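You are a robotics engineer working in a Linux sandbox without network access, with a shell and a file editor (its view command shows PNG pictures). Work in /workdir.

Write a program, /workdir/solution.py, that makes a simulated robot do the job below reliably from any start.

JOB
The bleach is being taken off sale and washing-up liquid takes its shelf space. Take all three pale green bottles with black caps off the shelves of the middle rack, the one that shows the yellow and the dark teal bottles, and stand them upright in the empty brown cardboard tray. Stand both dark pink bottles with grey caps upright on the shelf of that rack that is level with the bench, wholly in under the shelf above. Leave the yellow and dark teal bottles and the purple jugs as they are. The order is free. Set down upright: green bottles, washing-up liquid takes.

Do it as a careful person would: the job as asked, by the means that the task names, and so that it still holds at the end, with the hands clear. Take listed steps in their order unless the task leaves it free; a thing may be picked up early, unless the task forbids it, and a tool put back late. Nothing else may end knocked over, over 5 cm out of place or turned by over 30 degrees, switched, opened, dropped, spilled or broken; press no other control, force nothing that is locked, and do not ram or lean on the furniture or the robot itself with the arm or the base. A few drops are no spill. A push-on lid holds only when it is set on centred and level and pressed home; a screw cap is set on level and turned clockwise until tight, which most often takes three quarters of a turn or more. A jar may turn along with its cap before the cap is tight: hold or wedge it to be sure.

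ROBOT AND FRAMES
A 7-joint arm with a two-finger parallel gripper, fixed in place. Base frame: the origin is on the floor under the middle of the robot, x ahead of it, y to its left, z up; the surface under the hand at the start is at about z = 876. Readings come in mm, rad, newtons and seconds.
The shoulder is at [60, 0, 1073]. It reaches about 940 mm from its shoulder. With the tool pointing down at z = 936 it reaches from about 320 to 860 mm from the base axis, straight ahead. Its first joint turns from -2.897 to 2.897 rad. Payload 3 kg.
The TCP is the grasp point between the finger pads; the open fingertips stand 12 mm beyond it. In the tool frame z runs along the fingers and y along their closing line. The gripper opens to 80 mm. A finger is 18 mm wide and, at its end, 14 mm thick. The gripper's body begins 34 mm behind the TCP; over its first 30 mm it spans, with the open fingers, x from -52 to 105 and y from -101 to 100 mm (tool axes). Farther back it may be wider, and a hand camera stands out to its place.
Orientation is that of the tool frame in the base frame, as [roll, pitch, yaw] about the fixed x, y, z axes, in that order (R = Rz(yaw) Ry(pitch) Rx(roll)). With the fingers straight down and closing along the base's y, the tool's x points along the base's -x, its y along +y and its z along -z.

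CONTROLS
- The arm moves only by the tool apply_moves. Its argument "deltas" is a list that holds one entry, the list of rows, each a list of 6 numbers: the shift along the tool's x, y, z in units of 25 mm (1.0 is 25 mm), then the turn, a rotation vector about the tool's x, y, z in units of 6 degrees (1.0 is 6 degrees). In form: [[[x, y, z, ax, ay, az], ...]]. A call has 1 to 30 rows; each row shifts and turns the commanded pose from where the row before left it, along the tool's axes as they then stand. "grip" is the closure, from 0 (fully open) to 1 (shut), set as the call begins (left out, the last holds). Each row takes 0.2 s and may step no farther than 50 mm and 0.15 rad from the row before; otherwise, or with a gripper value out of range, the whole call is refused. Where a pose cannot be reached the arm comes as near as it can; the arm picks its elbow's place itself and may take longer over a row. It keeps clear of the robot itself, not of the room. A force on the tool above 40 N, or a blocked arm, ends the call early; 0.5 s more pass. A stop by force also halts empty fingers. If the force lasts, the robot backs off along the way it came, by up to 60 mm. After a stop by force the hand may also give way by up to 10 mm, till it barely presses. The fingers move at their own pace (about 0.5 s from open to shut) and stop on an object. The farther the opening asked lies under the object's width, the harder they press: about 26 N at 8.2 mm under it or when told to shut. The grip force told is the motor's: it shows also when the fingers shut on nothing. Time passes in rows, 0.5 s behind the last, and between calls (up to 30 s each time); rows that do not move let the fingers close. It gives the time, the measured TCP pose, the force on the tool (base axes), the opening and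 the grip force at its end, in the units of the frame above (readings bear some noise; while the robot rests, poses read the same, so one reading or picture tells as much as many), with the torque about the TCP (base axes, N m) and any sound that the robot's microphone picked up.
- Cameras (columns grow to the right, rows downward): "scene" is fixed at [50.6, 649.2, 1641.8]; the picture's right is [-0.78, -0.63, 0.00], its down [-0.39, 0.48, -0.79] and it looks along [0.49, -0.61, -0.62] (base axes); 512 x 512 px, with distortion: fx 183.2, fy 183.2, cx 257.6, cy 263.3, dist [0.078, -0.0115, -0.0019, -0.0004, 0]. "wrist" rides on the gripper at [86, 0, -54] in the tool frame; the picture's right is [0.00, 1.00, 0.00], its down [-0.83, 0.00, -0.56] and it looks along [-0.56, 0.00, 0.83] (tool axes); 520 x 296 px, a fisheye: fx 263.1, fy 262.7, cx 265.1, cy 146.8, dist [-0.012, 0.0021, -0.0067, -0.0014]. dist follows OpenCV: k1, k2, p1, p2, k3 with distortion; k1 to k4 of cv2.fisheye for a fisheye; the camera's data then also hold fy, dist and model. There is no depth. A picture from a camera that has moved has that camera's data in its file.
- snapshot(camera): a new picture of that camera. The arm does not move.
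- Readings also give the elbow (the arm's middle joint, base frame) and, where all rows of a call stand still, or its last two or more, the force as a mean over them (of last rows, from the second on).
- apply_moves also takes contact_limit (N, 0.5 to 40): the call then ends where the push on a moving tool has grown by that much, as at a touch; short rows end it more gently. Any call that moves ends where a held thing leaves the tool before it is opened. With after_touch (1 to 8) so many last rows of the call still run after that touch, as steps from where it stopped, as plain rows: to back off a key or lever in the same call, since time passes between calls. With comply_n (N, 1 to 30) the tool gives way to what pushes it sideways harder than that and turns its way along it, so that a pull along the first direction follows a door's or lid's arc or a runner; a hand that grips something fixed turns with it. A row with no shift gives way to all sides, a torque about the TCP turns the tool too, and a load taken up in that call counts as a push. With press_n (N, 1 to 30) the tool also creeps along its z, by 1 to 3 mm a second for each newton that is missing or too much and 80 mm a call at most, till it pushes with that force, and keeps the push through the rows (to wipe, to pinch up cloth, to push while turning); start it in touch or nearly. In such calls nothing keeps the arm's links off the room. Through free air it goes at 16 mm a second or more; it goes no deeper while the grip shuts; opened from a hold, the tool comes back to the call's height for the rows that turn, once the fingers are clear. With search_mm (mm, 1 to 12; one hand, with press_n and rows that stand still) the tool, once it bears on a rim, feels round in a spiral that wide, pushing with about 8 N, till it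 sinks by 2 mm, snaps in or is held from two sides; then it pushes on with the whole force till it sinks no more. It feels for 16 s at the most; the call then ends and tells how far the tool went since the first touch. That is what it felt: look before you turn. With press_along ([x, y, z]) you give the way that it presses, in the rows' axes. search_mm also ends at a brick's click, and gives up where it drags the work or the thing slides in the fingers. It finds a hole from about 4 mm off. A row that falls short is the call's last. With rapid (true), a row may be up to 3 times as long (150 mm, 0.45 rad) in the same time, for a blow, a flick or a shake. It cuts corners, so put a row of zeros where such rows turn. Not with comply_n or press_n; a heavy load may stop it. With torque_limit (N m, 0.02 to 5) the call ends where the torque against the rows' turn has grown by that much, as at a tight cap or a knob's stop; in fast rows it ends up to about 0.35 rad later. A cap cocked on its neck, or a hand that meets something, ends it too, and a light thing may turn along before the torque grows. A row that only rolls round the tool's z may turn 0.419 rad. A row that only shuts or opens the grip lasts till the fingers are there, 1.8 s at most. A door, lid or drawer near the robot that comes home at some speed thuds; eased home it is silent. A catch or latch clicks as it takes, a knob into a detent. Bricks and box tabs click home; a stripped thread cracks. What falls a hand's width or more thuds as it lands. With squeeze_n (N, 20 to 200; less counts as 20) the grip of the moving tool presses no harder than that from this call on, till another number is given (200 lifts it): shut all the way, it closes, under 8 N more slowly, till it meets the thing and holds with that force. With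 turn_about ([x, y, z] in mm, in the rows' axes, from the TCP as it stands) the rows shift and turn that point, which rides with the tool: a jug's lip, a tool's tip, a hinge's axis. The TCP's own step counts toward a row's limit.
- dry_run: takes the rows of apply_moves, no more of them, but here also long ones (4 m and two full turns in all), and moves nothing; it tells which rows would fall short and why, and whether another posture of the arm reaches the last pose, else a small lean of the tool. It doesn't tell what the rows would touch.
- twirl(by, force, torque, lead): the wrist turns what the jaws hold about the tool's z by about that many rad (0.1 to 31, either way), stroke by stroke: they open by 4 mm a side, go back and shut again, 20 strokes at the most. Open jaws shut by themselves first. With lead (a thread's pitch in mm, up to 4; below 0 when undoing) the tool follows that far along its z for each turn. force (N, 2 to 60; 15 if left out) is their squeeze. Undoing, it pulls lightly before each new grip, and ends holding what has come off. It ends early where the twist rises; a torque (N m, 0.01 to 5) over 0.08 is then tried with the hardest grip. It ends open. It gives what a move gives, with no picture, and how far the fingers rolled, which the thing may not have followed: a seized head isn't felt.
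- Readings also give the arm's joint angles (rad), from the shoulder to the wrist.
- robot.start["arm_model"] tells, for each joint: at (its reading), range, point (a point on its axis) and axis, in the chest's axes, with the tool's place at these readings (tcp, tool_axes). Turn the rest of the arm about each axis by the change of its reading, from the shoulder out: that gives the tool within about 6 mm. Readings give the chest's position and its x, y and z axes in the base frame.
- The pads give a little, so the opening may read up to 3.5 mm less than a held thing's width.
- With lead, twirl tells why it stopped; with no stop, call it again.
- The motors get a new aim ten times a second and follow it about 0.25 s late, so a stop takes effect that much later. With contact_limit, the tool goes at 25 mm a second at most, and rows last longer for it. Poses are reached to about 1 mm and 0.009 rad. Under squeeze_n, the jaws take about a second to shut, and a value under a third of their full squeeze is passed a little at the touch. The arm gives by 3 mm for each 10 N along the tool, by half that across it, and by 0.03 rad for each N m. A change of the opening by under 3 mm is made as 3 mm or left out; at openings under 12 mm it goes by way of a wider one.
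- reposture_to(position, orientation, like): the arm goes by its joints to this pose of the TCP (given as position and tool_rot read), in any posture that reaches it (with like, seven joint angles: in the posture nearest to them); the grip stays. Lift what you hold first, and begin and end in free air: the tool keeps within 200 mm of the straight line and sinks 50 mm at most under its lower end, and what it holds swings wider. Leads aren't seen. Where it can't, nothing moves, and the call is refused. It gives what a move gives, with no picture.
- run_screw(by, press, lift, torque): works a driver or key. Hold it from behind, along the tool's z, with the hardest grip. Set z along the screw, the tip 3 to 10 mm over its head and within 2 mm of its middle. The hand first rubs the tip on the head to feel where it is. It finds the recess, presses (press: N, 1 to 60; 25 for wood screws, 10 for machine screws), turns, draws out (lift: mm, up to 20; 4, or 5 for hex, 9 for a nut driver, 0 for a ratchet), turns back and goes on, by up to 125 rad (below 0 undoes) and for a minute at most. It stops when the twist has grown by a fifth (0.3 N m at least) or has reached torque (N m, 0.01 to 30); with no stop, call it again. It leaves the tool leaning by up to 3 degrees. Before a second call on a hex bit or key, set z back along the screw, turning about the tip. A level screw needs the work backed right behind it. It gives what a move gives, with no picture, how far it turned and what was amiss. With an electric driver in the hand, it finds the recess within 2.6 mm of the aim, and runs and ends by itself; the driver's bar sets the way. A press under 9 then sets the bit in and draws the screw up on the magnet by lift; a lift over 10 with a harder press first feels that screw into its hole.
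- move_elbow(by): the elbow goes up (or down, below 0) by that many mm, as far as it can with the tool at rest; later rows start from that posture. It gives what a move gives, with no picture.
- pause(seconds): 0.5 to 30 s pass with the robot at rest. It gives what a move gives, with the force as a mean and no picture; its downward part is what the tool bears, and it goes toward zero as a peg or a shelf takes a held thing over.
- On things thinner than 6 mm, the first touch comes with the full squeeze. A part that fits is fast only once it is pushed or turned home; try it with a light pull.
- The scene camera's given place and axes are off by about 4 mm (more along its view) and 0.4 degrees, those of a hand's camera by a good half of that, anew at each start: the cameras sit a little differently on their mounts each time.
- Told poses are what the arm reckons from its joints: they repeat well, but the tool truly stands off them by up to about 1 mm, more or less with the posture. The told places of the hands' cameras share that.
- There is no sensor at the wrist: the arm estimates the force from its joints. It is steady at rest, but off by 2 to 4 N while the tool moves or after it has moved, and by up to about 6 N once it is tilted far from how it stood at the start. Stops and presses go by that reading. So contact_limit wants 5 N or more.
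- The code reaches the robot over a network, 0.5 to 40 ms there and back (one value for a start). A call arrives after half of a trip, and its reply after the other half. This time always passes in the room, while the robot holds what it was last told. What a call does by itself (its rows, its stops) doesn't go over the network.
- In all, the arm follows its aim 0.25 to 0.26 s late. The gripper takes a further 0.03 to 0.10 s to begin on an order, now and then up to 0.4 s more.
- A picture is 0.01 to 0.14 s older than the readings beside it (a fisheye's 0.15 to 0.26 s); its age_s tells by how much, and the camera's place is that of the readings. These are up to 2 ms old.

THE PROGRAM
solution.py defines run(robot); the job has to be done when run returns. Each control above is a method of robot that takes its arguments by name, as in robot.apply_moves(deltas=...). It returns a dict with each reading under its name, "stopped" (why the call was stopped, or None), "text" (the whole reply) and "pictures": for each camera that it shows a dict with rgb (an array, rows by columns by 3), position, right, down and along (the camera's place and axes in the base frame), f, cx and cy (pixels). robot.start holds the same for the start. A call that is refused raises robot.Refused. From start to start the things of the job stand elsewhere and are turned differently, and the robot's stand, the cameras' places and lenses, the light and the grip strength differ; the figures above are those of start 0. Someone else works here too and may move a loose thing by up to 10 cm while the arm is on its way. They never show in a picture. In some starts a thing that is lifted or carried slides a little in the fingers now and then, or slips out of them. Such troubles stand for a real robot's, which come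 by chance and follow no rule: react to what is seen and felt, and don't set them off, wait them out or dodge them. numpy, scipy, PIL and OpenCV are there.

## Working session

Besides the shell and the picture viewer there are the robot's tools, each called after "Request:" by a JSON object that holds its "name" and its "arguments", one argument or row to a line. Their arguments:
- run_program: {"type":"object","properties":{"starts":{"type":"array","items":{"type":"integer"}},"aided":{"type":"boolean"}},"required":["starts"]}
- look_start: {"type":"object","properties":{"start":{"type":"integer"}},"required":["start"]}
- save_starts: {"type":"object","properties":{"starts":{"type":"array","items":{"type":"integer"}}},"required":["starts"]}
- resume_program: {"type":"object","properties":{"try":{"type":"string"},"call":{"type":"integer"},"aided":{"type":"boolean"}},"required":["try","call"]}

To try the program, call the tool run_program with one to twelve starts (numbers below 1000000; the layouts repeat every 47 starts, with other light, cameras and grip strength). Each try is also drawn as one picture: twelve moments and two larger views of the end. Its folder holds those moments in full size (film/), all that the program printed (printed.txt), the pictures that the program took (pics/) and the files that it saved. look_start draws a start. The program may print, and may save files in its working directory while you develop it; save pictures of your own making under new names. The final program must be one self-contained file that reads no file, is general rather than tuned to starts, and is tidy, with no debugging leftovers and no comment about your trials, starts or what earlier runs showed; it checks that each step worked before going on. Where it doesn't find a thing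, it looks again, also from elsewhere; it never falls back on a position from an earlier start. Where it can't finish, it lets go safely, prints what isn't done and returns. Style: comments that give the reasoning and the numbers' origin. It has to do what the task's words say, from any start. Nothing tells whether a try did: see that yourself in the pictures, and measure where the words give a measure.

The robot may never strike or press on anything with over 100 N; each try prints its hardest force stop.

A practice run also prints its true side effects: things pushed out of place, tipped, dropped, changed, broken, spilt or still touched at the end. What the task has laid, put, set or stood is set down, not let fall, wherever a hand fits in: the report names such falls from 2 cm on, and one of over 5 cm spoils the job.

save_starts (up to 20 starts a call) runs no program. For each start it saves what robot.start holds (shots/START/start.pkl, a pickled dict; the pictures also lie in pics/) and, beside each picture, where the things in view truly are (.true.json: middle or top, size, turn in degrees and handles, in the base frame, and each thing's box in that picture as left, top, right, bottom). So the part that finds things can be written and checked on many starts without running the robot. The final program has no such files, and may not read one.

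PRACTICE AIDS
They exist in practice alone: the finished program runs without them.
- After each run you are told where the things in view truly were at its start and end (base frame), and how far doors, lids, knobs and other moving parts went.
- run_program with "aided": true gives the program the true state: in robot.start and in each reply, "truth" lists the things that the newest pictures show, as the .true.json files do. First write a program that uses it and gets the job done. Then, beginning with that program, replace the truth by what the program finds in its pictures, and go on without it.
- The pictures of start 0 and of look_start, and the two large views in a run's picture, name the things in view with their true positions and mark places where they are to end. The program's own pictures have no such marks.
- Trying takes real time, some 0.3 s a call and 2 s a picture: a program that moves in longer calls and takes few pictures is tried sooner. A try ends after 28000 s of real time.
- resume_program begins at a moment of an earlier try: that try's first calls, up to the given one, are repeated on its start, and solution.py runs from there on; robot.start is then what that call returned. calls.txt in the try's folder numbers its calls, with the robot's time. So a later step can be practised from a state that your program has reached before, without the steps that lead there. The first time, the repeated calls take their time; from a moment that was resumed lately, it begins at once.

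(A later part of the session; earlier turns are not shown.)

Request:
{"name": "run_program", "arguments": {
  "starts": [324295,291244,902088,472221,347177,349076,727323,199740]
}}

```text
start 324295: the simulator could not run this start; take another

start 291244: the program ran to its end; ended at 582 s after 350 calls; force stops 0; side effects: none; picture: runs/040_start291244/film.png
truly, at the start (base frame, mm): bleach bottle middle [702.0, -217.0, 976.0], turned -136.0 degrees; tray top [266.0, 187.0, 880.0], turned -106.0 degrees; bleach bottle middle [691.0, 261.0, 976.0], turned -26.0 degrees; bleach bottle middle [763.0, 187.0, 1350.0], turned 72.0 degrees; washing-up liquid bottle middle [355.0, -213.0, 982.0], turned -71.0 degrees; centre rack third shelf top [759.0, 215.0, 876.0], turned -90.0 degrees; washing-up liquid bottle middle [514.0, 465.0, 982.0], turned -122.0 degrees; price card middle [566.0, -102.0, 1583.0], turned -90.0 degrees; floor cleaner cap middle [628.0, -128.0, 1489.0], turned -98.0 degrees; floor cleaner jug middle [627.0, -133.0, 1371.0], turned -98.0 degrees; lemon washing powder box middle [601.0, 10.0, 1713.0], turned -89.0 degrees; lavender washing powder box middle [603.0, -150.0, 1713.0], turned -90.0 degrees; lemon washing powder box middle [603.0, 164.0, 1713.0], turned -90.0 degrees; price card middle [566.0, -205.0, 1215.0], turned -90.0 degrees
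truly, at the end (base frame, mm): bleach bottle middle [311.0, 175.0, 980.0], turned 121.0 degrees; bleach bottle middle [288.0, 82.0, 980.0], turned -158.0 degrees; bleach bottle middle [245.0, 292.0, 980.0], turned -111.0 degrees; washing-up liquid bottle middle [649.0, -85.0, 982.0], turned -118.0 degrees; centre rack third shelf top [759.0, 215.0, 876.0], turned -90.0 degrees; washing-up liquid bottle middle [653.0, 270.0, 983.0], turned -102.0 degrees; price card middle [566.0, -102.0, 1583.0], turned -90.0 degrees; floor cleaner cap middle [628.0, -128.0, 1489.0], turned -98.0 degrees; floor cleaner jug middle [627.0, -133.0, 1371.0], turned -98.0 degrees; lavender washing powder box middle [603.0, -150.0, 1713.0], turned -90.0 degrees; lemon washing powder box middle [601.0, 10.0, 1713.0], turned -89.0 degrees; price card middle [566.0, -205.0, 1215.0], turned -90.0 degrees; lemon washing powder box middle [603.0, 164.0, 1713.0], turned -90.0 degrees; floor cleaner cap middle [835.0, -130.0, 1489.0], turned -94.0 degrees; floor cleaner jug middle [835.0, -135.0, 1371.0], turned -94.0 degrees; floor cleaner cap middle [846.0, 76.0, 1489.0], turned -94.0 degrees
truly, parts that move: spray bottle trigger turns from 0 (shut) to 20 (open) degrees: -0 at the start, -0 to -0 on the way, -0 at the end
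Done: all five bottles are seen in their places.

start 902088: the program ran to its end; ended at 1253 s after 625 calls; force stops 0; side effects: none; picture: runs/040_start902088/film.png
truly, at the start (base frame, mm): bleach bottle middle [898.0, -164.0, 976.0], turned 67.0 degrees; tray top [505.0, 73.0, 880.0], turned 141.0 degrees; bleach bottle middle [900.0, 198.0, 976.0], turned 172.0 degrees; bleach bottle middle [829.0, -206.0, 1350.0], turned 135.0 degrees; washing-up liquid bottle middle [418.0, -477.0, 982.0], turned 157.0 degrees; centre rack third shelf top [909.0, 15.0, 876.0], turned -90.0 degrees; washing-up liquid bottle middle [622.0, 337.0, 982.0], turned 152.0 degrees
truly, at the end (base frame, mm): bleach bottle middle [458.0, 172.0, 980.0], turned 12.0 degrees; bleach bottle middle [900.0, 198.0, 976.0], turned 172.0 degrees; bleach bottle middle [529.0, 107.0, 980.0], turned 114.0 degrees; washing-up liquid bottle middle [805.0, -286.0, 982.0], turned 125.0 degrees; centre rack third shelf top [909.0, 15.0, 876.0], turned -90.0 degrees; washing-up liquid bottle middle [802.0, 86.0, 982.0], turned 103.0 degrees; price card middle [716.0, -302.0, 1583.0], turned -90.0 degrees; floor cleaner cap middle [778.0, -328.0, 1489.0], turned -98.0 degrees; floor cleaner jug middle [777.0, -333.0, 1371.0], turned -98.0 degrees; lavender washing powder box middle [753.0, -350.0, 1713.0], turned -90.0 degrees; lemon washing powder box middle [751.0, -190.0, 1713.0], turned -89.0 degrees; price card middle [716.0, -405.0, 1215.0], turned -90.0 degrees; lemon washing powder box middle [753.0, -36.0, 1713.0], turned -90.0 degrees; floor cleaner cap middle [985.0, -330.0, 1489.0], turned -94.0 degrees; floor cleaner jug middle [985.0, -335.0,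 1371.0], turned -94.0 degrees
truly, parts that move: spray bottle trigger turns from 0 (shut) to 20 (open) degrees: -0 at the start, -0 to -0 on the way, -0 at the end
Looking again: something seems to have been moved.
Not done: a green bottle is not in its place.

start 472221: the program ran to its end; ended at 706 s after 397 calls; force stops 0; side effects: none; picture: runs/040_start472221/film.png
truly, at the start (base frame, mm): bleach bottle middle [793.0, -39.0, 976.0], turned 116.0 degrees; tray top [389.0, 222.0, 880.0], turned 34.0 degrees; bleach bottle middle [846.0, 155.0, 976.0], turned -12.0 degrees; bleach bottle middle [720.0, 285.0, 1350.0], turned 121.0 degrees; washing-up liquid bottle middle [280.0, -241.0, 982.0], turned 141.0 degrees; centre rack third shelf top [759.0, 215.0, 876.0], turned -90.0 degrees; washing-up liquid bottle middle [260.0, 543.0, 982.0], turned -22.0 degrees; bathroom cleaner cap middle [631.0, 316.0, 1475.0], turned -88.0 degrees; price card middle [566.0, -102.0, 1583.0], turned -90.0 degrees; bathroom cleaner bottle middle [631.0, 316.0, 1363.0], turned -88.0 degrees; lemon washing powder box middle [603.0, 164.0, 1713.0], turned -90.0 degrees; price card middle [566.0, 431.0, 1583.0], turned -90.0 degrees; lemon washing powder box middle [601.0, 10.0, 1713.0], turned -89.0 degrees; floor cleaner cap middle [628.0, -128.0, 1489.0], turned -98.0 degrees; lemon washing powder box middle [601.0, 318.0, 1713.0], turned -90.0 degrees; floor cleaner jug middle [627.0, -133.0, 1371.0], turned -98.0 degrees
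truly, at the end (base frame, mm): bleach bottle middle [283.0, 202.0, 980.0], turned 4.0 degrees; tray top [389.0, 222.0, 880.0], turned 34.0 degrees; bleach bottle middle [495.0, 237.0, 980.0], turned -57.0 degrees; bleach bottle middle [413.0, 179.0, 980.0], turned 145.0 degrees; washing-up liquid bottle middle [645.0, 270.0, 982.0], turned -115.0 degrees; centre rack third shelf top [759.0, 215.0, 876.0], turned -90.0 degrees; washing-up liquid bottle middle [646.0, -85.0, 983.0], turned -134.0 degrees; price card middle [566.0, -102.0, 1583.0], turned -90.0 degrees; floor cleaner cap middle [628.0, -128.0, 1489.0], turned -98.0 degrees; floor cleaner jug middle [627.0, -133.0, 1371.0], turned -98.0 degrees; lavender washing powder box middle [603.0, -150.0, 1713.0], turned -90.0 degrees; lemon washing powder box middle [601.0, 10.0, 1713.0], turned -89.0 degrees; price card middle [566.0, -205.0, 1215.0], turned -90.0 degrees; lemon washing powder box middle [603.0, 164.0, 1713.0], turned -90.0 degrees; floor cleaner cap middle [835.0, -130.0, 1489.0], turned -94.0 degrees; floor cleaner jug middle [835.0, -135.0, 1371.0], turned -94.0 degrees
truly, parts that move: spray bottle trigger turns from 0 (shut) to 20 (open) degrees: -0 at the start, -0 to -0 on the way, -0 at the end
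Done: all five bottles are seen in their places.

start 347177: the program ran to its end; ended at 559 s after 407 calls; force stops 0; side effects: none; picture: runs/040_start347177/film.png
truly, at the start (base frame, mm): bleach bottle middle [818.0, -151.0, 976.0], turned 132.0 degrees; tray top [300.0, 262.0, 880.0], turned 63.0 degrees; bleach bottle middle [798.0, 137.0, 976.0], turned 48.0 degrees; bleach bottle middle [748.0, 124.0, 1350.0], turned 70.0 degrees; washing-up liquid bottle middle [293.0, -430.0, 982.0], turned -13.0 degrees; centre rack third shelf top [759.0, 215.0, 876.0], turned -90.0 degrees; washing-up liquid bottle middle [437.0, 686.0, 982.0], turned 5.0 degrees; price card middle [566.0, 431.0, 1583.0], turned -90.0 degrees; bathroom cleaner cap middle [631.0, 316.0, 1475.0], turned -88.0 degrees; bathroom cleaner bottle middle [631.0, 316.0, 1363.0], turned -88.0 degrees
truly, at the end (base frame, mm): tray top [300.0, 262.0, 880.0], turned 62.0 degrees; bleach bottle middle [384.0, 330.0, 980.0], turned -5.0 degrees; bleach bottle middle [219.0, 183.0, 980.0], turned -118.0 degrees; washing-up liquid bottle middle [293.0, -430.0, 982.0], turned -13.0 degrees; centre rack third shelf top [759.0, 215.0, 876.0], turned -90.0 degrees; washing-up liquid bottle middle [437.0, 686.0, 982.0], turned 5.0 degrees; bleach cap middle [219.0, 183.0, 1076.0], turned -118.0 degrees; bleach cap middle [384.0, 330.0, 1076.0], turned -5.0 degrees; bleach tray middle [300.0, 262.0, 906.0], turned 62.0 degrees
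truly, parts that move: spray bottle trigger turns from 0 (shut) to 20 (open) degrees: -0 at the start, -0 to -0 on the way, -0 at the end
  return _methods._mean(a, axis=axis, dtype=dtype,
  ret = ret.dtype.type(ret / rcount)
Looking again: zero-dimensional arrays cannot be concatenated.
Looking again: zero-dimensional arrays cannot be concatenated.
Looking again: zero-dimensional arrays cannot be concatenated.
Looking again: zero-dimensional arrays cannot be concatenated.
Looking again: zero-dimensional arrays cannot be concatenated.
Looking again: zero-dimensional arrays cannot be concatenated.
Looking again: zero-dimensional arrays cannot be concatenated.
Looking again: zero-dimensional arrays cannot be concatenated.
Looking again: zero-dimensional arrays cannot be concatenated.
Looking again: zero-dimensional arrays cannot be concatenated.
Looking again: zero-dimensional arrays cannot be concatenated.
Not done: a green bottle was not found; a green bottle was not found; a green bottle was not found; a pink bottle was not found; a pink bottle was not found; a tray was not found.

start 349076: the program ran to its end; ended at 534 s after 332 calls; force stops 0; side effects: none; picture: runs/040_start349076/film.png
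truly, at the start (base frame, mm): bleach bottle middle [897.0, -286.0, 976.0], turned -91.0 degrees; tray top [553.0, 17.0, 880.0], turned 2.0 degrees; bleach bottle middle [800.0, 24.0, 976.0], turned -172.0 degrees; bleach bottle middle [760.0, -98.0, 1350.0], turned -28.0 degrees; washing-up liquid bottle middle [379.0, -296.0, 982.0], turned -88.0 degrees; centre rack third shelf top [909.0, 65.0, 876.0], turned -90.0 degrees; washing-up liquid bottle middle [507.0, 192.0, 982.0], turned -13.0 degrees; bleach cap middle [760.0, -98.0, 1446.0], turned -28.0 degrees; bathroom cleaner cap middle [781.0, 166.0, 1475.0], turned -88.0 degrees; price card middle [716.0, 281.0, 1583.0], turned -90.0 degrees; bathroom cleaner bottle middle [781.0, 166.0, 1363.0], turned -88.0 degrees; washing-up liquid cap middle [507.0, 192.0, 1084.0], turned -13.0 degrees; lemon washing powder box middle [753.0, 14.0, 1713.0], turned -90.0 degrees; lemon washing powder box middle [751.0, 168.0, 1713.0], turned -90.0 degrees
truly, at the end (base frame, mm): bleach bottle middle [651.0, -24.0, 980.0], turned -53.0 degrees; tray top [553.0, 17.0, 880.0], turned 2.0 degrees; bleach bottle middle [553.0, -23.0, 980.0], turned -171.0 degrees; bleach bottle middle [644.0, 71.0, 980.0], turned -59.0 degrees; washing-up liquid bottle middle [800.0, -236.0, 982.0], turned -143.0 degrees; centre rack third shelf top [909.0, 65.0, 876.0], turned -90.0 degrees; washing-up liquid bottle middle [804.0, 65.0, 982.0], turned 44.0 degrees; price card middle [716.0, -252.0, 1583.0], turned -90.0 degrees; floor cleaner cap middle [778.0, -278.0, 1489.0], turned -98.0 degrees; floor cleaner jug middle [777.0, -283.0, 1371.0], turned -98.0 degrees; lavender washing powder box middle [753.0, -300.0, 1713.0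], turned -90.0 degrees; lemon washing powder box middle [751.0, -140.0, 1713.0], turned -89.0 degrees; price card middle [716.0, -355.0, 1215.0], turned -90.0 degrees; lemon washing powder box middle [753.0, 14.0, 1713.0], turned -90.0 degrees; floor cleaner cap middle [985.0, -280.0, 1489.0], turned -94.0 degrees; floor cleaner jug middle [985.0, -285.0, 1371.0], turned -94.0 degrees
truly, parts that move: spray bottle trigger turns from 0 (shut) to 20 (open) degrees: -0 at the start, -0 to -0 on the way, -0 at the end
Done: all five bottles are seen in their places.

start 727323: the program ran to its end; ended at 1316 s after 677 calls; force stops 0; side effects: none; picture: runs/040_start727323/film.png
truly, at the start (base frame, mm): bleach bottle middle [751.0, 512.0, 976.0], turned 105.0 degrees; tray top [340.0, 350.0, 880.0], turned 55.0 degrees; bleach bottle middle [677.0, 593.0, 976.0], turned 100.0 degrees; bleach bottle middle [616.0, 529.0, 1350.0], turned 24.0 degrees; washing-up liquid bottle middle [443.0, 128.0, 982.0], turned 153.0 degrees; centre rack third shelf top [597.0, 618.0, 876.0], turned -45.0 degrees; washing-up liquid bottle middle [25.0, 433.0, 982.0], turned -108.0 degrees; washing-up liquid cap middle [25.0, 433.0, 1084.0], turned -108.0 degrees; price card middle [308.0, 635.0, 1583.0], turned -45.0 degrees
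truly, at the end (base frame, mm): bleach bottle middle [322.0, 239.0, 980.0], turned -148.0 degrees; bleach bottle middle [300.0, 376.0, 980.0], turned -85.0 degrees; bleach bottle middle [381.0, 319.0, 980.0], turned 103.0 degrees; washing-up liquid bottle middle [735.0, 332.0, 982.0], turned 128.0 degrees; centre rack third shelf top [597.0, 618.0, 876.0], turned -45.0 degrees; washing-up liquid bottle middle [486.0, 576.0, 983.0], turned 92.0 degrees; price card middle [685.0, 258.0, 1583.0], turned -45.0 degrees; floor cleaner cap middle [747.0, 283.0, 1489.0], turned -53.0 degrees; floor cleaner jug middle [750.0, 279.0, 1371.0], turned -53.0 degrees; lavender washing powder box middle [744.0, 250.0, 1713.0], turned -45.0 degrees; lemon washing powder box middle [630.0, 362.0, 1713.0], turned -44.0 degrees; price card middle [757.0, 185.0, 1215.0], turned -45.0 degrees; lemon washing powder box middle [522.0, 472.0, 1713.0], turned -45.0 degrees; floor cleaner cap middle [894.0, 428.0, 1489.0], turned -49.0 degrees; floor cleaner jug middle [898.0, 424.0, 1371.0], turned -49.0 degrees; floor cleaner cap middle [756.0, 582.0, 1489.0], turned -49.0 degrees
truly, parts that move: spray bottle trigger turns from 0 (shut) to 20 (open) degrees: -0 at the start, -0 to -0 on the way, -0 at the end
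Looking again: something seems to have been moved.
Looking again: something seems to have been moved.
Looking again: something seems to have been moved.
Looking again: something seems to have been moved.
Done: all five bottles are seen in their places.

start 199740: the program ran to its end; ended at 619 s after 362 calls; force stops 0; side effects: none; picture: runs/040_start199740/film.png
truly, at the start (base frame, mm): bleach bottle middle [371.0, -623.0, 976.0], turned -112.0 degrees; tray top [356.0, -40.0, 880.0], turned -138.0 degrees; bleach bottle middle [733.0, -433.0, 976.0], turned 51.0 degrees; bleach bottle middle [636.0, -260.0, 1350.0], turned 10.0 degrees; washing-up liquid bottle middle [197.0, -438.0, 982.0], turned -142.0 degrees; centre rack third shelf top [759.0, -314.0, 876.0], turned -135.0 degrees; washing-up liquid bottle middle [560.0, 200.0, 982.0], turned 2.0 degrees; price card middle [399.0, -402.0, 1583.0], turned -135.0 degrees; floor cleaner cap middle [424.0, -464.0, 1489.0], turned -143.0 degrees; floor cleaner jug middle [420.0, -467.0, 1371.0], turned -143.0 degrees; lavender washing powder box middle [391.0, -462.0, 1713.0], turned -135.0 degrees; price card middle [327.0, -474.0, 1215.0], turned -135.0 degrees; lemon washing powder box middle [503.0, -347.0, 1713.0], turned -134.0 degrees; washing-up liquid cap middle [197.0, -438.0, 1084.0], turned -142.0 degrees; bleach cap middle [636.0, -260.0, 1446.0], turned 10.0 degrees
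truly, at the end (base frame, mm): bleach bottle middle [394.0, -73.0, 980.0], turned 177.0 degrees; tray top [356.0, -40.0, 880.0], turned -138.0 degrees; bleach bottle middle [255.0, -70.0, 980.0], turned 6.0 degrees; bleach bottle middle [318.0, -142.0, 980.0], turned 83.0 degrees; washing-up liquid bottle middle [475.0, -454.0, 982.0], turned -117.0 degrees; centre rack third shelf top [759.0, -314.0, 876.0], turned -135.0 degrees; washing-up liquid bottle middle [652.0, -276.0, 982.0], turned -5.0 degrees; price card middle [399.0, -402.0, 1583.0], turned -135.0 degrees; floor cleaner cap middle [424.0, -464.0, 1489.0], turned -143.0 degrees; floor cleaner jug middle [420.0, -467.0, 1371.0], turned -143.0 degrees; lavender washing powder box middle [391.0, -462.0, 1713.0], turned -135.0 degrees; lemon washing powder box middle [503.0, -347.0, 1713.0], turned -134.0 degrees; price card middle [327.0, -474.0, 1215.0], turned -135.0 degrees; lemon washing powder box middle [613.0, -240.0, 1713.0], turned -135.0 degrees; floor cleaner cap middle [569.0, -612.0, 1489.0], turned -139.0 degrees; floor cleaner jug middle [565.0, -615.0, 1371.0], turned -139.0 degrees
truly, parts that move: spray bottle trigger turns from 0 (shut) to 20 (open) degrees: -0 at the start, -0 to -0 on the way, -0 at the end
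Done: all five bottles are seen in their places.
```

```bash
cd /workdir && tail -130 runs/040_start347177/calls.txt | awk '{print $1,$2,$4}' | tr '\n' ';' | cut -c1-3500; ls runs/040_start347177/pics | tail -6
```

```text
278 405.2 apply_moves;279 406.4 apply_moves;280 407.6 apply_moves;281 408.8 apply_moves;282 410.0 apply_moves;283 411.1 apply_moves;284 412.3 apply_moves;285 413.5 apply_moves;286 414.7 apply_moves;287 415.9 apply_moves;288 417.1 apply_moves;289 418.3 apply_moves;290 419.5 apply_moves;291 420.7 apply_moves;292 421.9 apply_moves;293 423.0 apply_moves;294 424.2 apply_moves;295 425.4 apply_moves;296 426.6 apply_moves;297 427.8 apply_moves;298 429.0 apply_moves;299 430.2 apply_moves;300 431.4 apply_moves;301 432.6 apply_moves;302 433.7 apply_moves;303 434.9 apply_moves;304 436.1 apply_moves;305 437.3 apply_moves;306 438.5 apply_moves;307 439.7 apply_moves;308 440.9 apply_moves;309 442.1 apply_moves;310 443.3 apply_moves;311 444.5 apply_moves;312 445.7 apply_moves;313 446.9 apply_moves;314 448.1 apply_moves;315 449.3 apply_moves;316 450.5 apply_moves;317 451.7 apply_moves;318 452.9 apply_moves;319 454.1 apply_moves;320 455.3 apply_moves;321 456.4 apply_moves;322 457.6 apply_moves;323 458.8 apply_moves;324 460.0 apply_moves;325 461.2 apply_moves;326 462.4 apply_moves;327 463.6 apply_moves;328 464.8 apply_moves;329 465.9 apply_moves;330 467.1 apply_moves;331 468.3 apply_moves;332 469.5 apply_moves;333 470.7 apply_moves;334 471.9 apply_moves;335 473.1 apply_moves;336 474.3 apply_moves;337 475.5 apply_moves;338 476.7 apply_moves;339 477.9 apply_moves;340 479.1 apply_moves;341 480.3 apply_moves;342 481.5 apply_moves;343 482.7 apply_moves;344 483.9 apply_moves;345 485.1 apply_moves;346 486.3 apply_moves;347 487.5 apply_moves;348 488.6 apply_moves;349 489.9 apply_moves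;350 491.0 apply_moves;351 492.2 apply_moves;352 493.4 apply_moves;353 494.6 apply_moves;354 495.8 apply_moves;355 497.0 apply_moves;356 498.1 apply_moves;357 499.3 apply_moves;358 500.5 apply_moves;359 501.7 apply_moves;360 502.9 apply_moves;361 504.1 apply_moves;362 505.3 apply_moves;363 506.5 apply_moves;364 507.7 apply_moves;365 508.9 apply_moves;366 510.1 apply_moves;367 511.2 apply_moves;368 512.4 apply_moves;369 513.6 apply_moves;370 514.8 apply_moves;371 516.0 apply_moves;372 517.2 apply_moves;373 518.4 apply_moves;374 519.5 apply_moves;375 520.8 apply_moves;376 522.0 apply_moves;377 523.2 apply_moves;378 524.4 apply_moves;379 525.5 apply_moves;380 526.7 apply_moves;381 527.9 apply_moves;382 529.1 apply_moves;383 530.3 apply_moves;384 531.5 apply_moves;385 532.7 apply_moves;386 533.9 apply_moves;387 535.1 apply_moves;388 536.3 apply_moves;389 537.5 apply_moves;390 538.7 apply_moves;391 539.9 apply_moves;392 541.1 apply_moves;393 542.2 apply_moves;394 543.4 apply_moves;395 544.6 apply_moves;396 545.8 apply_moves;397 547.0 apply_moves;398 548.2 apply_moves;399 549.4 apply_moves;400 550.5 apply_moves;401 551.7 apply_moves;402 552.9 apply_moves;403 554.1 apply_moves;404 555.3 apply_moves;405 556.5 apply_moves;406 557.6 apply_moves;407 558.8 apply_moves;
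158_scene.json
158_scene.png
160_scene.json
160_scene.png
167_wrist.json
167_wrist.png
```

View /workdir/runs/040_start347177/film.png

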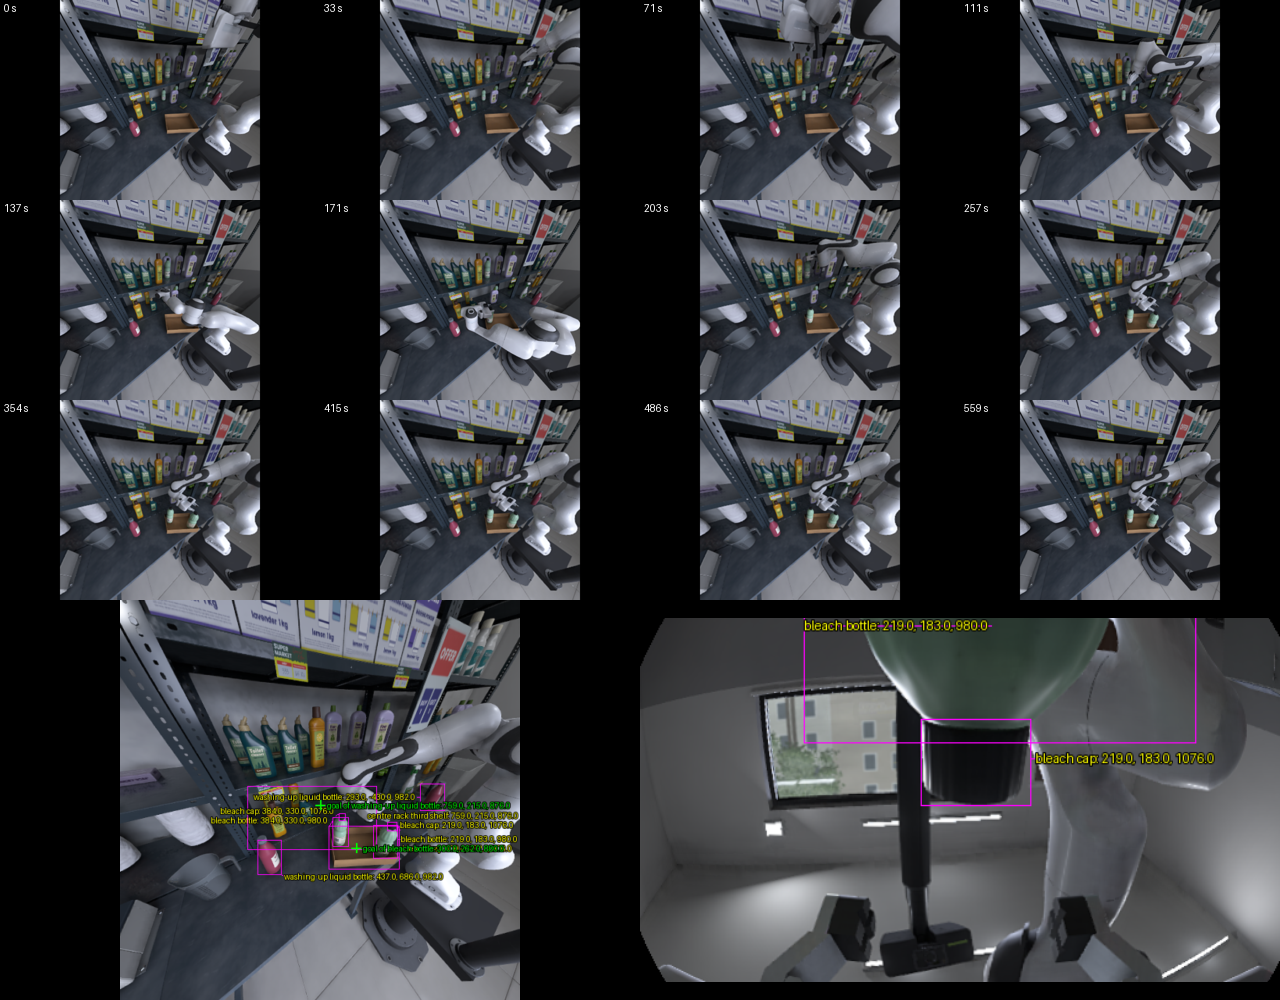

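```bash
cd /workdir && ls runs | tail -20 && cat runs/040_start347177/printed.txt | tail -30 && sed -n 150,215p runs/040_start347177/calls.txt
```

```text
038_start186
039_start12294
039_start280976
039_start382762
039_start403649
039_start532163
039_start606225
039_start619672
039_start729074
039_start736967
039_start761515
039_start849671
039_start851151
040_start199740
040_start291244
040_start347177
040_start349076
040_start472221
040_start727323
040_start902088
numpy/_core/fromnumeric.py:3860: RuntimeWarning: Mean of empty slice.
  return _methods._mean(a, axis=axis, dtype=dtype,
numpy/_core/_methods.py:144: RuntimeWarning: invalid value encountered in scalar divide
  ret = ret.dtype.type(ret / rcount)
Looking again: zero-dimensional arrays cannot be concatenated.
Looking again: zero-dimensional arrays cannot be concatenated.
Looking again: zero-dimensional arrays cannot be concatenated.
Looking again: zero-dimensional arrays cannot be concatenated.
Looking again: zero-dimensional arrays cannot be concatenated.
Looking again: zero-dimensional arrays cannot be concatenated.
Looking again: zero-dimensional arrays cannot be concatenated.
Looking again: zero-dimensional arrays cannot be concatenated.
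Looking again: zero-dimensional arrays cannot be concatenated.
Looking again: zero-dimensional arrays cannot be concatenated.
Looking again: zero-dimensional arrays cannot be concatenated.
Not done: a green bottle was not found; a green bottle was not found; a green bottle was not found; a pink bottle was not found; a pink bottle was not found; a tray was not found.
150 253.1 s apply_moves
151 254.3 s apply_moves
152 255.5 s apply_moves
153 256.7 s apply_moves
154 257.9 s apply_moves
155 259.1 s apply_moves
156 260.2 s apply_moves
157 261.4 s apply_moves
158 262.6 s apply_moves
159 263.8 s apply_moves
160 264.9 s apply_moves
161 266.1 s apply_moves
162 267.3 s apply_moves
163 268.5 s apply_moves
164 269.7 s apply_moves
165 270.9 s apply_moves
166 272.0 s apply_moves
167 273.2 s apply_moves
168 274.4 s apply_moves
169 275.6 s apply_moves
170 276.8 s apply_moves
171 278.0 s apply_moves
172 279.2 s apply_moves
173 280.4 s apply_moves
174 281.5 s apply_moves
175 282.7 s apply_moves
176 283.9 s apply_moves
177 285.1 s apply_moves
178 286.3 s apply_moves
179 287.4 s apply_moves
180 288.6 s apply_moves
181 289.8 s apply_moves
182 291.0 s apply_moves
183 292.2 s apply_moves
184 293.3 s apply_moves
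185 294.5 s apply_moves
186 295.7 s apply_moves
187 296.9 s apply_moves
188 298.1 s apply_moves
189 299.2 s apply_moves
190 300.4 s apply_moves
191 301.6 s apply_moves
192 302.8 s apply_moves
193 304.0 s apply_moves
194 305.2 s apply_moves
195 306.4 s apply_moves
196 307.6 s apply_moves
197 308.8 s apply_moves
198 309.9 s apply_moves
199 311.1 s apply_moves
200 312.3 s apply_moves
201 313.5 s apply_moves
202 314.7 s apply_moves
203 315.9 s apply_moves
204 317.1 s apply_moves
205 318.2 s apply_moves
206 319.4 s apply_moves
207 320.6 s apply_moves
208 321.8 s apply_moves
209 323.0 s apply_moves
210 324.2 s apply_moves
211 325.4 s apply_moves
212 326.6 s apply_moves
213 327.8 s apply_moves
214 328.9 s apply_moves
215 330.1 s apply_moves
```

```bash
cd /workdir && wc -l src/*.py && cat src/e_hand.py
```

```text
  144 src/a_arm.py
  252 src/b_world.py
  284 src/c_plan.py
  206 src/d1_picture.py
  179 src/d2_things.py
  107 src/d3_eyes.py
  129 src/e_hand.py
  437 src/f_job.py
 1738 total
# ------------------------------------------------------------------ driving the arm
EMPTY = 20.0  # fingers that shut below this hold nothing: the caps read 29 mm or so, the necks little less
SLIDE = 15.0  # a bottle can slide this far down in the fingers before its cap leaves the pads


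class Trouble(Exception):
    """A step did not go as planned."""


class Strayed(Trouble):
    """The arm or its load has left the path without touching anything; a new path will do."""


class Stopped(Trouble):
    """The arm or its load has met something."""


class Slipped(Trouble):
    """The load has left the fingers."""


class Arm:
    def __init__(self, robot):
        self.robot = robot
        self.holding, self.firm = None, 0.0  # what it holds, as a load for Space, and the opening at a firm hold
        self.read(robot.start)

    def read(self, reply):
        self.q, self.p = np.array(reply["joint angles"]), np.array(reply["position"])
        self.R = Rot.from_euler("xyz", reply["tool_rot"]).as_matrix()
        self.width = reply["grip_width"]
        return reply

    def rows(self, points, axes, **options):
        """One call through these tool poses. Counting from the measured pose makes up for the arm's sag."""
        p, R = np.vstack([self.p, points]), np.concatenate([self.R[None], axes])
        back = R[:-1].transpose(0, 2, 1)
        shift = (back @ np.diff(p, axis=0)[..., None])[..., 0] / 25
        turn = Rot.from_matrix(back @ R[1:]).as_rotvec() / np.radians(6)
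        return self.read(self.robot.apply_moves(deltas=[np.hstack([shift, turn]).tolist()], **options))

    def shift(self, by, step, **options):
        n = int(np.clip(np.ceil(norm(by) / step), 1, 30))
        return self.rows(self.p + np.arange(1, n + 1)[:, None] / n * by, np.repeat(self.R[None], n, 0), **options)

    def grip(self, opening):
        self.read(self.robot.apply_moves(deltas=[[[0.0] * 6] * 2], grip=float(1 - opening / 80)))

    def rest(self):
        self.check(self.read(self.robot.pause(seconds=0.5)))

    def check(self, reply):
        if self.holding and self.width < EMPTY:
            raise Slipped("a bottle slipped out of the fingers")
        if reply["stopped"]:
            raise Stopped(f"the arm was stopped ({reply['stopped']})")

    def check_hold(self):
        """With less of the cap between them the pads give more: 1.6 mm when only its rim is left, against 0.4 of
        noise. From then on the bottle counts as longer."""
        if self.holding and self.width < self.firm - 0.8:
            up, drums = self.holding
            self.holding, self.firm = (up, drums + [(centre - SLIDE * up, r, h) for centre, r, h in drums]), self.width
            raise Strayed("a bottle slid in the fingers")

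    def swing_elbow(self, q):
        """To posture q, which has the tool where it is, in small steps so that the tool stays in place."""
        start = self.q
        p, R = tool_pose(q)
        for f in np.linspace(0, 1, int(np.abs(q - start).max() / 0.3) + 2)[1:]:
            like = solve_ik(p, R, start + f * (q - start), spare=0.02)[0][0]
            try:
                self.check(self.read(self.robot.reposture_to(
                    position=p.tolist(), orientation=Rot.from_matrix(R).as_euler("xyz").tolist(), like=like.tolist())))
            except self.robot.Refused as why:
                raise Strayed(f"the elbow could not be swung ({why})")

    def foresee(self, space, path, least):
        """How many postures of the path rows alone will follow with this clearance, the elbow going its own way."""
        q, own = self.q, []
        for planned, p, R in zip(path, *tool_pose(path)):
            q, miss = solve_ik(p, R, q, 6, spare=0.0)
            spare, planned_spare = (np.minimum(each - Q_MIN, Q_MAX - each) for each in (q[0], planned))
            near_end = (spare < np.minimum(planned_spare - 0.04, 0.1)).any()
            if miss[0] > 1.0 or np.abs(q[0] - planned).max() > 0.6 or near_end:
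                break
            own.append(q[0])
        return int(np.cumprod(space.gap(np.reshape(own, (-1, 7))) > least[:len(own)]).sum())

    def follow(self, space, path, **options):
        """Drive along a path: by rows as far as they keep to it, then the elbow is put right where there is room."""
        path = respace(path, STEP / 2)
        room = space.gap(path)
        at, swung = 0, False
        while at < len(path) - 1:
            end = at + self.foresee(space, path[at + 1:], np.minimum(room[at + 1:] - 2.5, 18))
            if end == at and swung:  # a swing leaves the elbow a few mm off; the links' balls allow for that
                end = at + self.foresee(space, path[at + 1:at + 9], np.minimum(room[at + 1:] - 7, 2))
                if end == at:
                    raise Strayed("the arm cannot keep to its path")
            elif end < len(path) - 1:
                roomy = at + np.flatnonzero(room[at:end + 1] >= min(room[at:end + 1].max(), 20))
                if not swung and (end == at or (roomy[0] == at and np.abs(self.q - path[at]).max() > 0.08)):
                    self.swing_elbow(path[at])
                    swung = True
                    continue
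                end = roomy[-1] if roomy[-1] > at else end
            at, swung = at + self.glide(path[at:end + 1], room[at:end + 1], **options), False

    def glide(self, path, room, **options):
        """One call along as much of the path as fits in it; returns how many postures that was. The arm lags
        0.25 s and cuts corners, so rows are short where it is narrow. With a bottle they are shorter still: should
        it slip, the hand must come to rest before it knocks it over."""
        p, R = tool_pose(path)
        room = ndimage.minimum_filter1d(room, 7)[1:]
        pace = np.maximum(0.35 * room, 4) if self.holding else np.maximum(0.9 * room, 7)
        turn = Rot.from_matrix(R[:-1].transpose(0, 2, 1) @ R[1:]).magnitude()
        rows = np.cumsum(np.max([norm(np.diff(p, axis=0)), 330 * turn, 220 * np.abs(np.diff(path, axis=0)).max(1)], 0)
                         / pace + 1e-6)
        count = max(1, int((rows < 27).sum()))
        n = int(np.ceil(rows[count - 1])) + 2
        ramp = np.minimum(1, np.minimum(np.arange(n) + 1, n - np.arange(n)) / 3)  # the bottle must not swing
        at = np.interp(np.cumsum(ramp) / ramp.sum() * rows[count - 1], np.r_[0, rows], np.arange(len(path)))
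        p, R = tool_pose(np.stack([np.interp(at, np.arange(len(path)), column) for column in path.T], 1))
        self.check(self.rows(p, R, **options))
        self.check_hold()
        if norm(self.p - p[-1]) > 6:
            raise Strayed("the arm fell short of its path")
        return count
```

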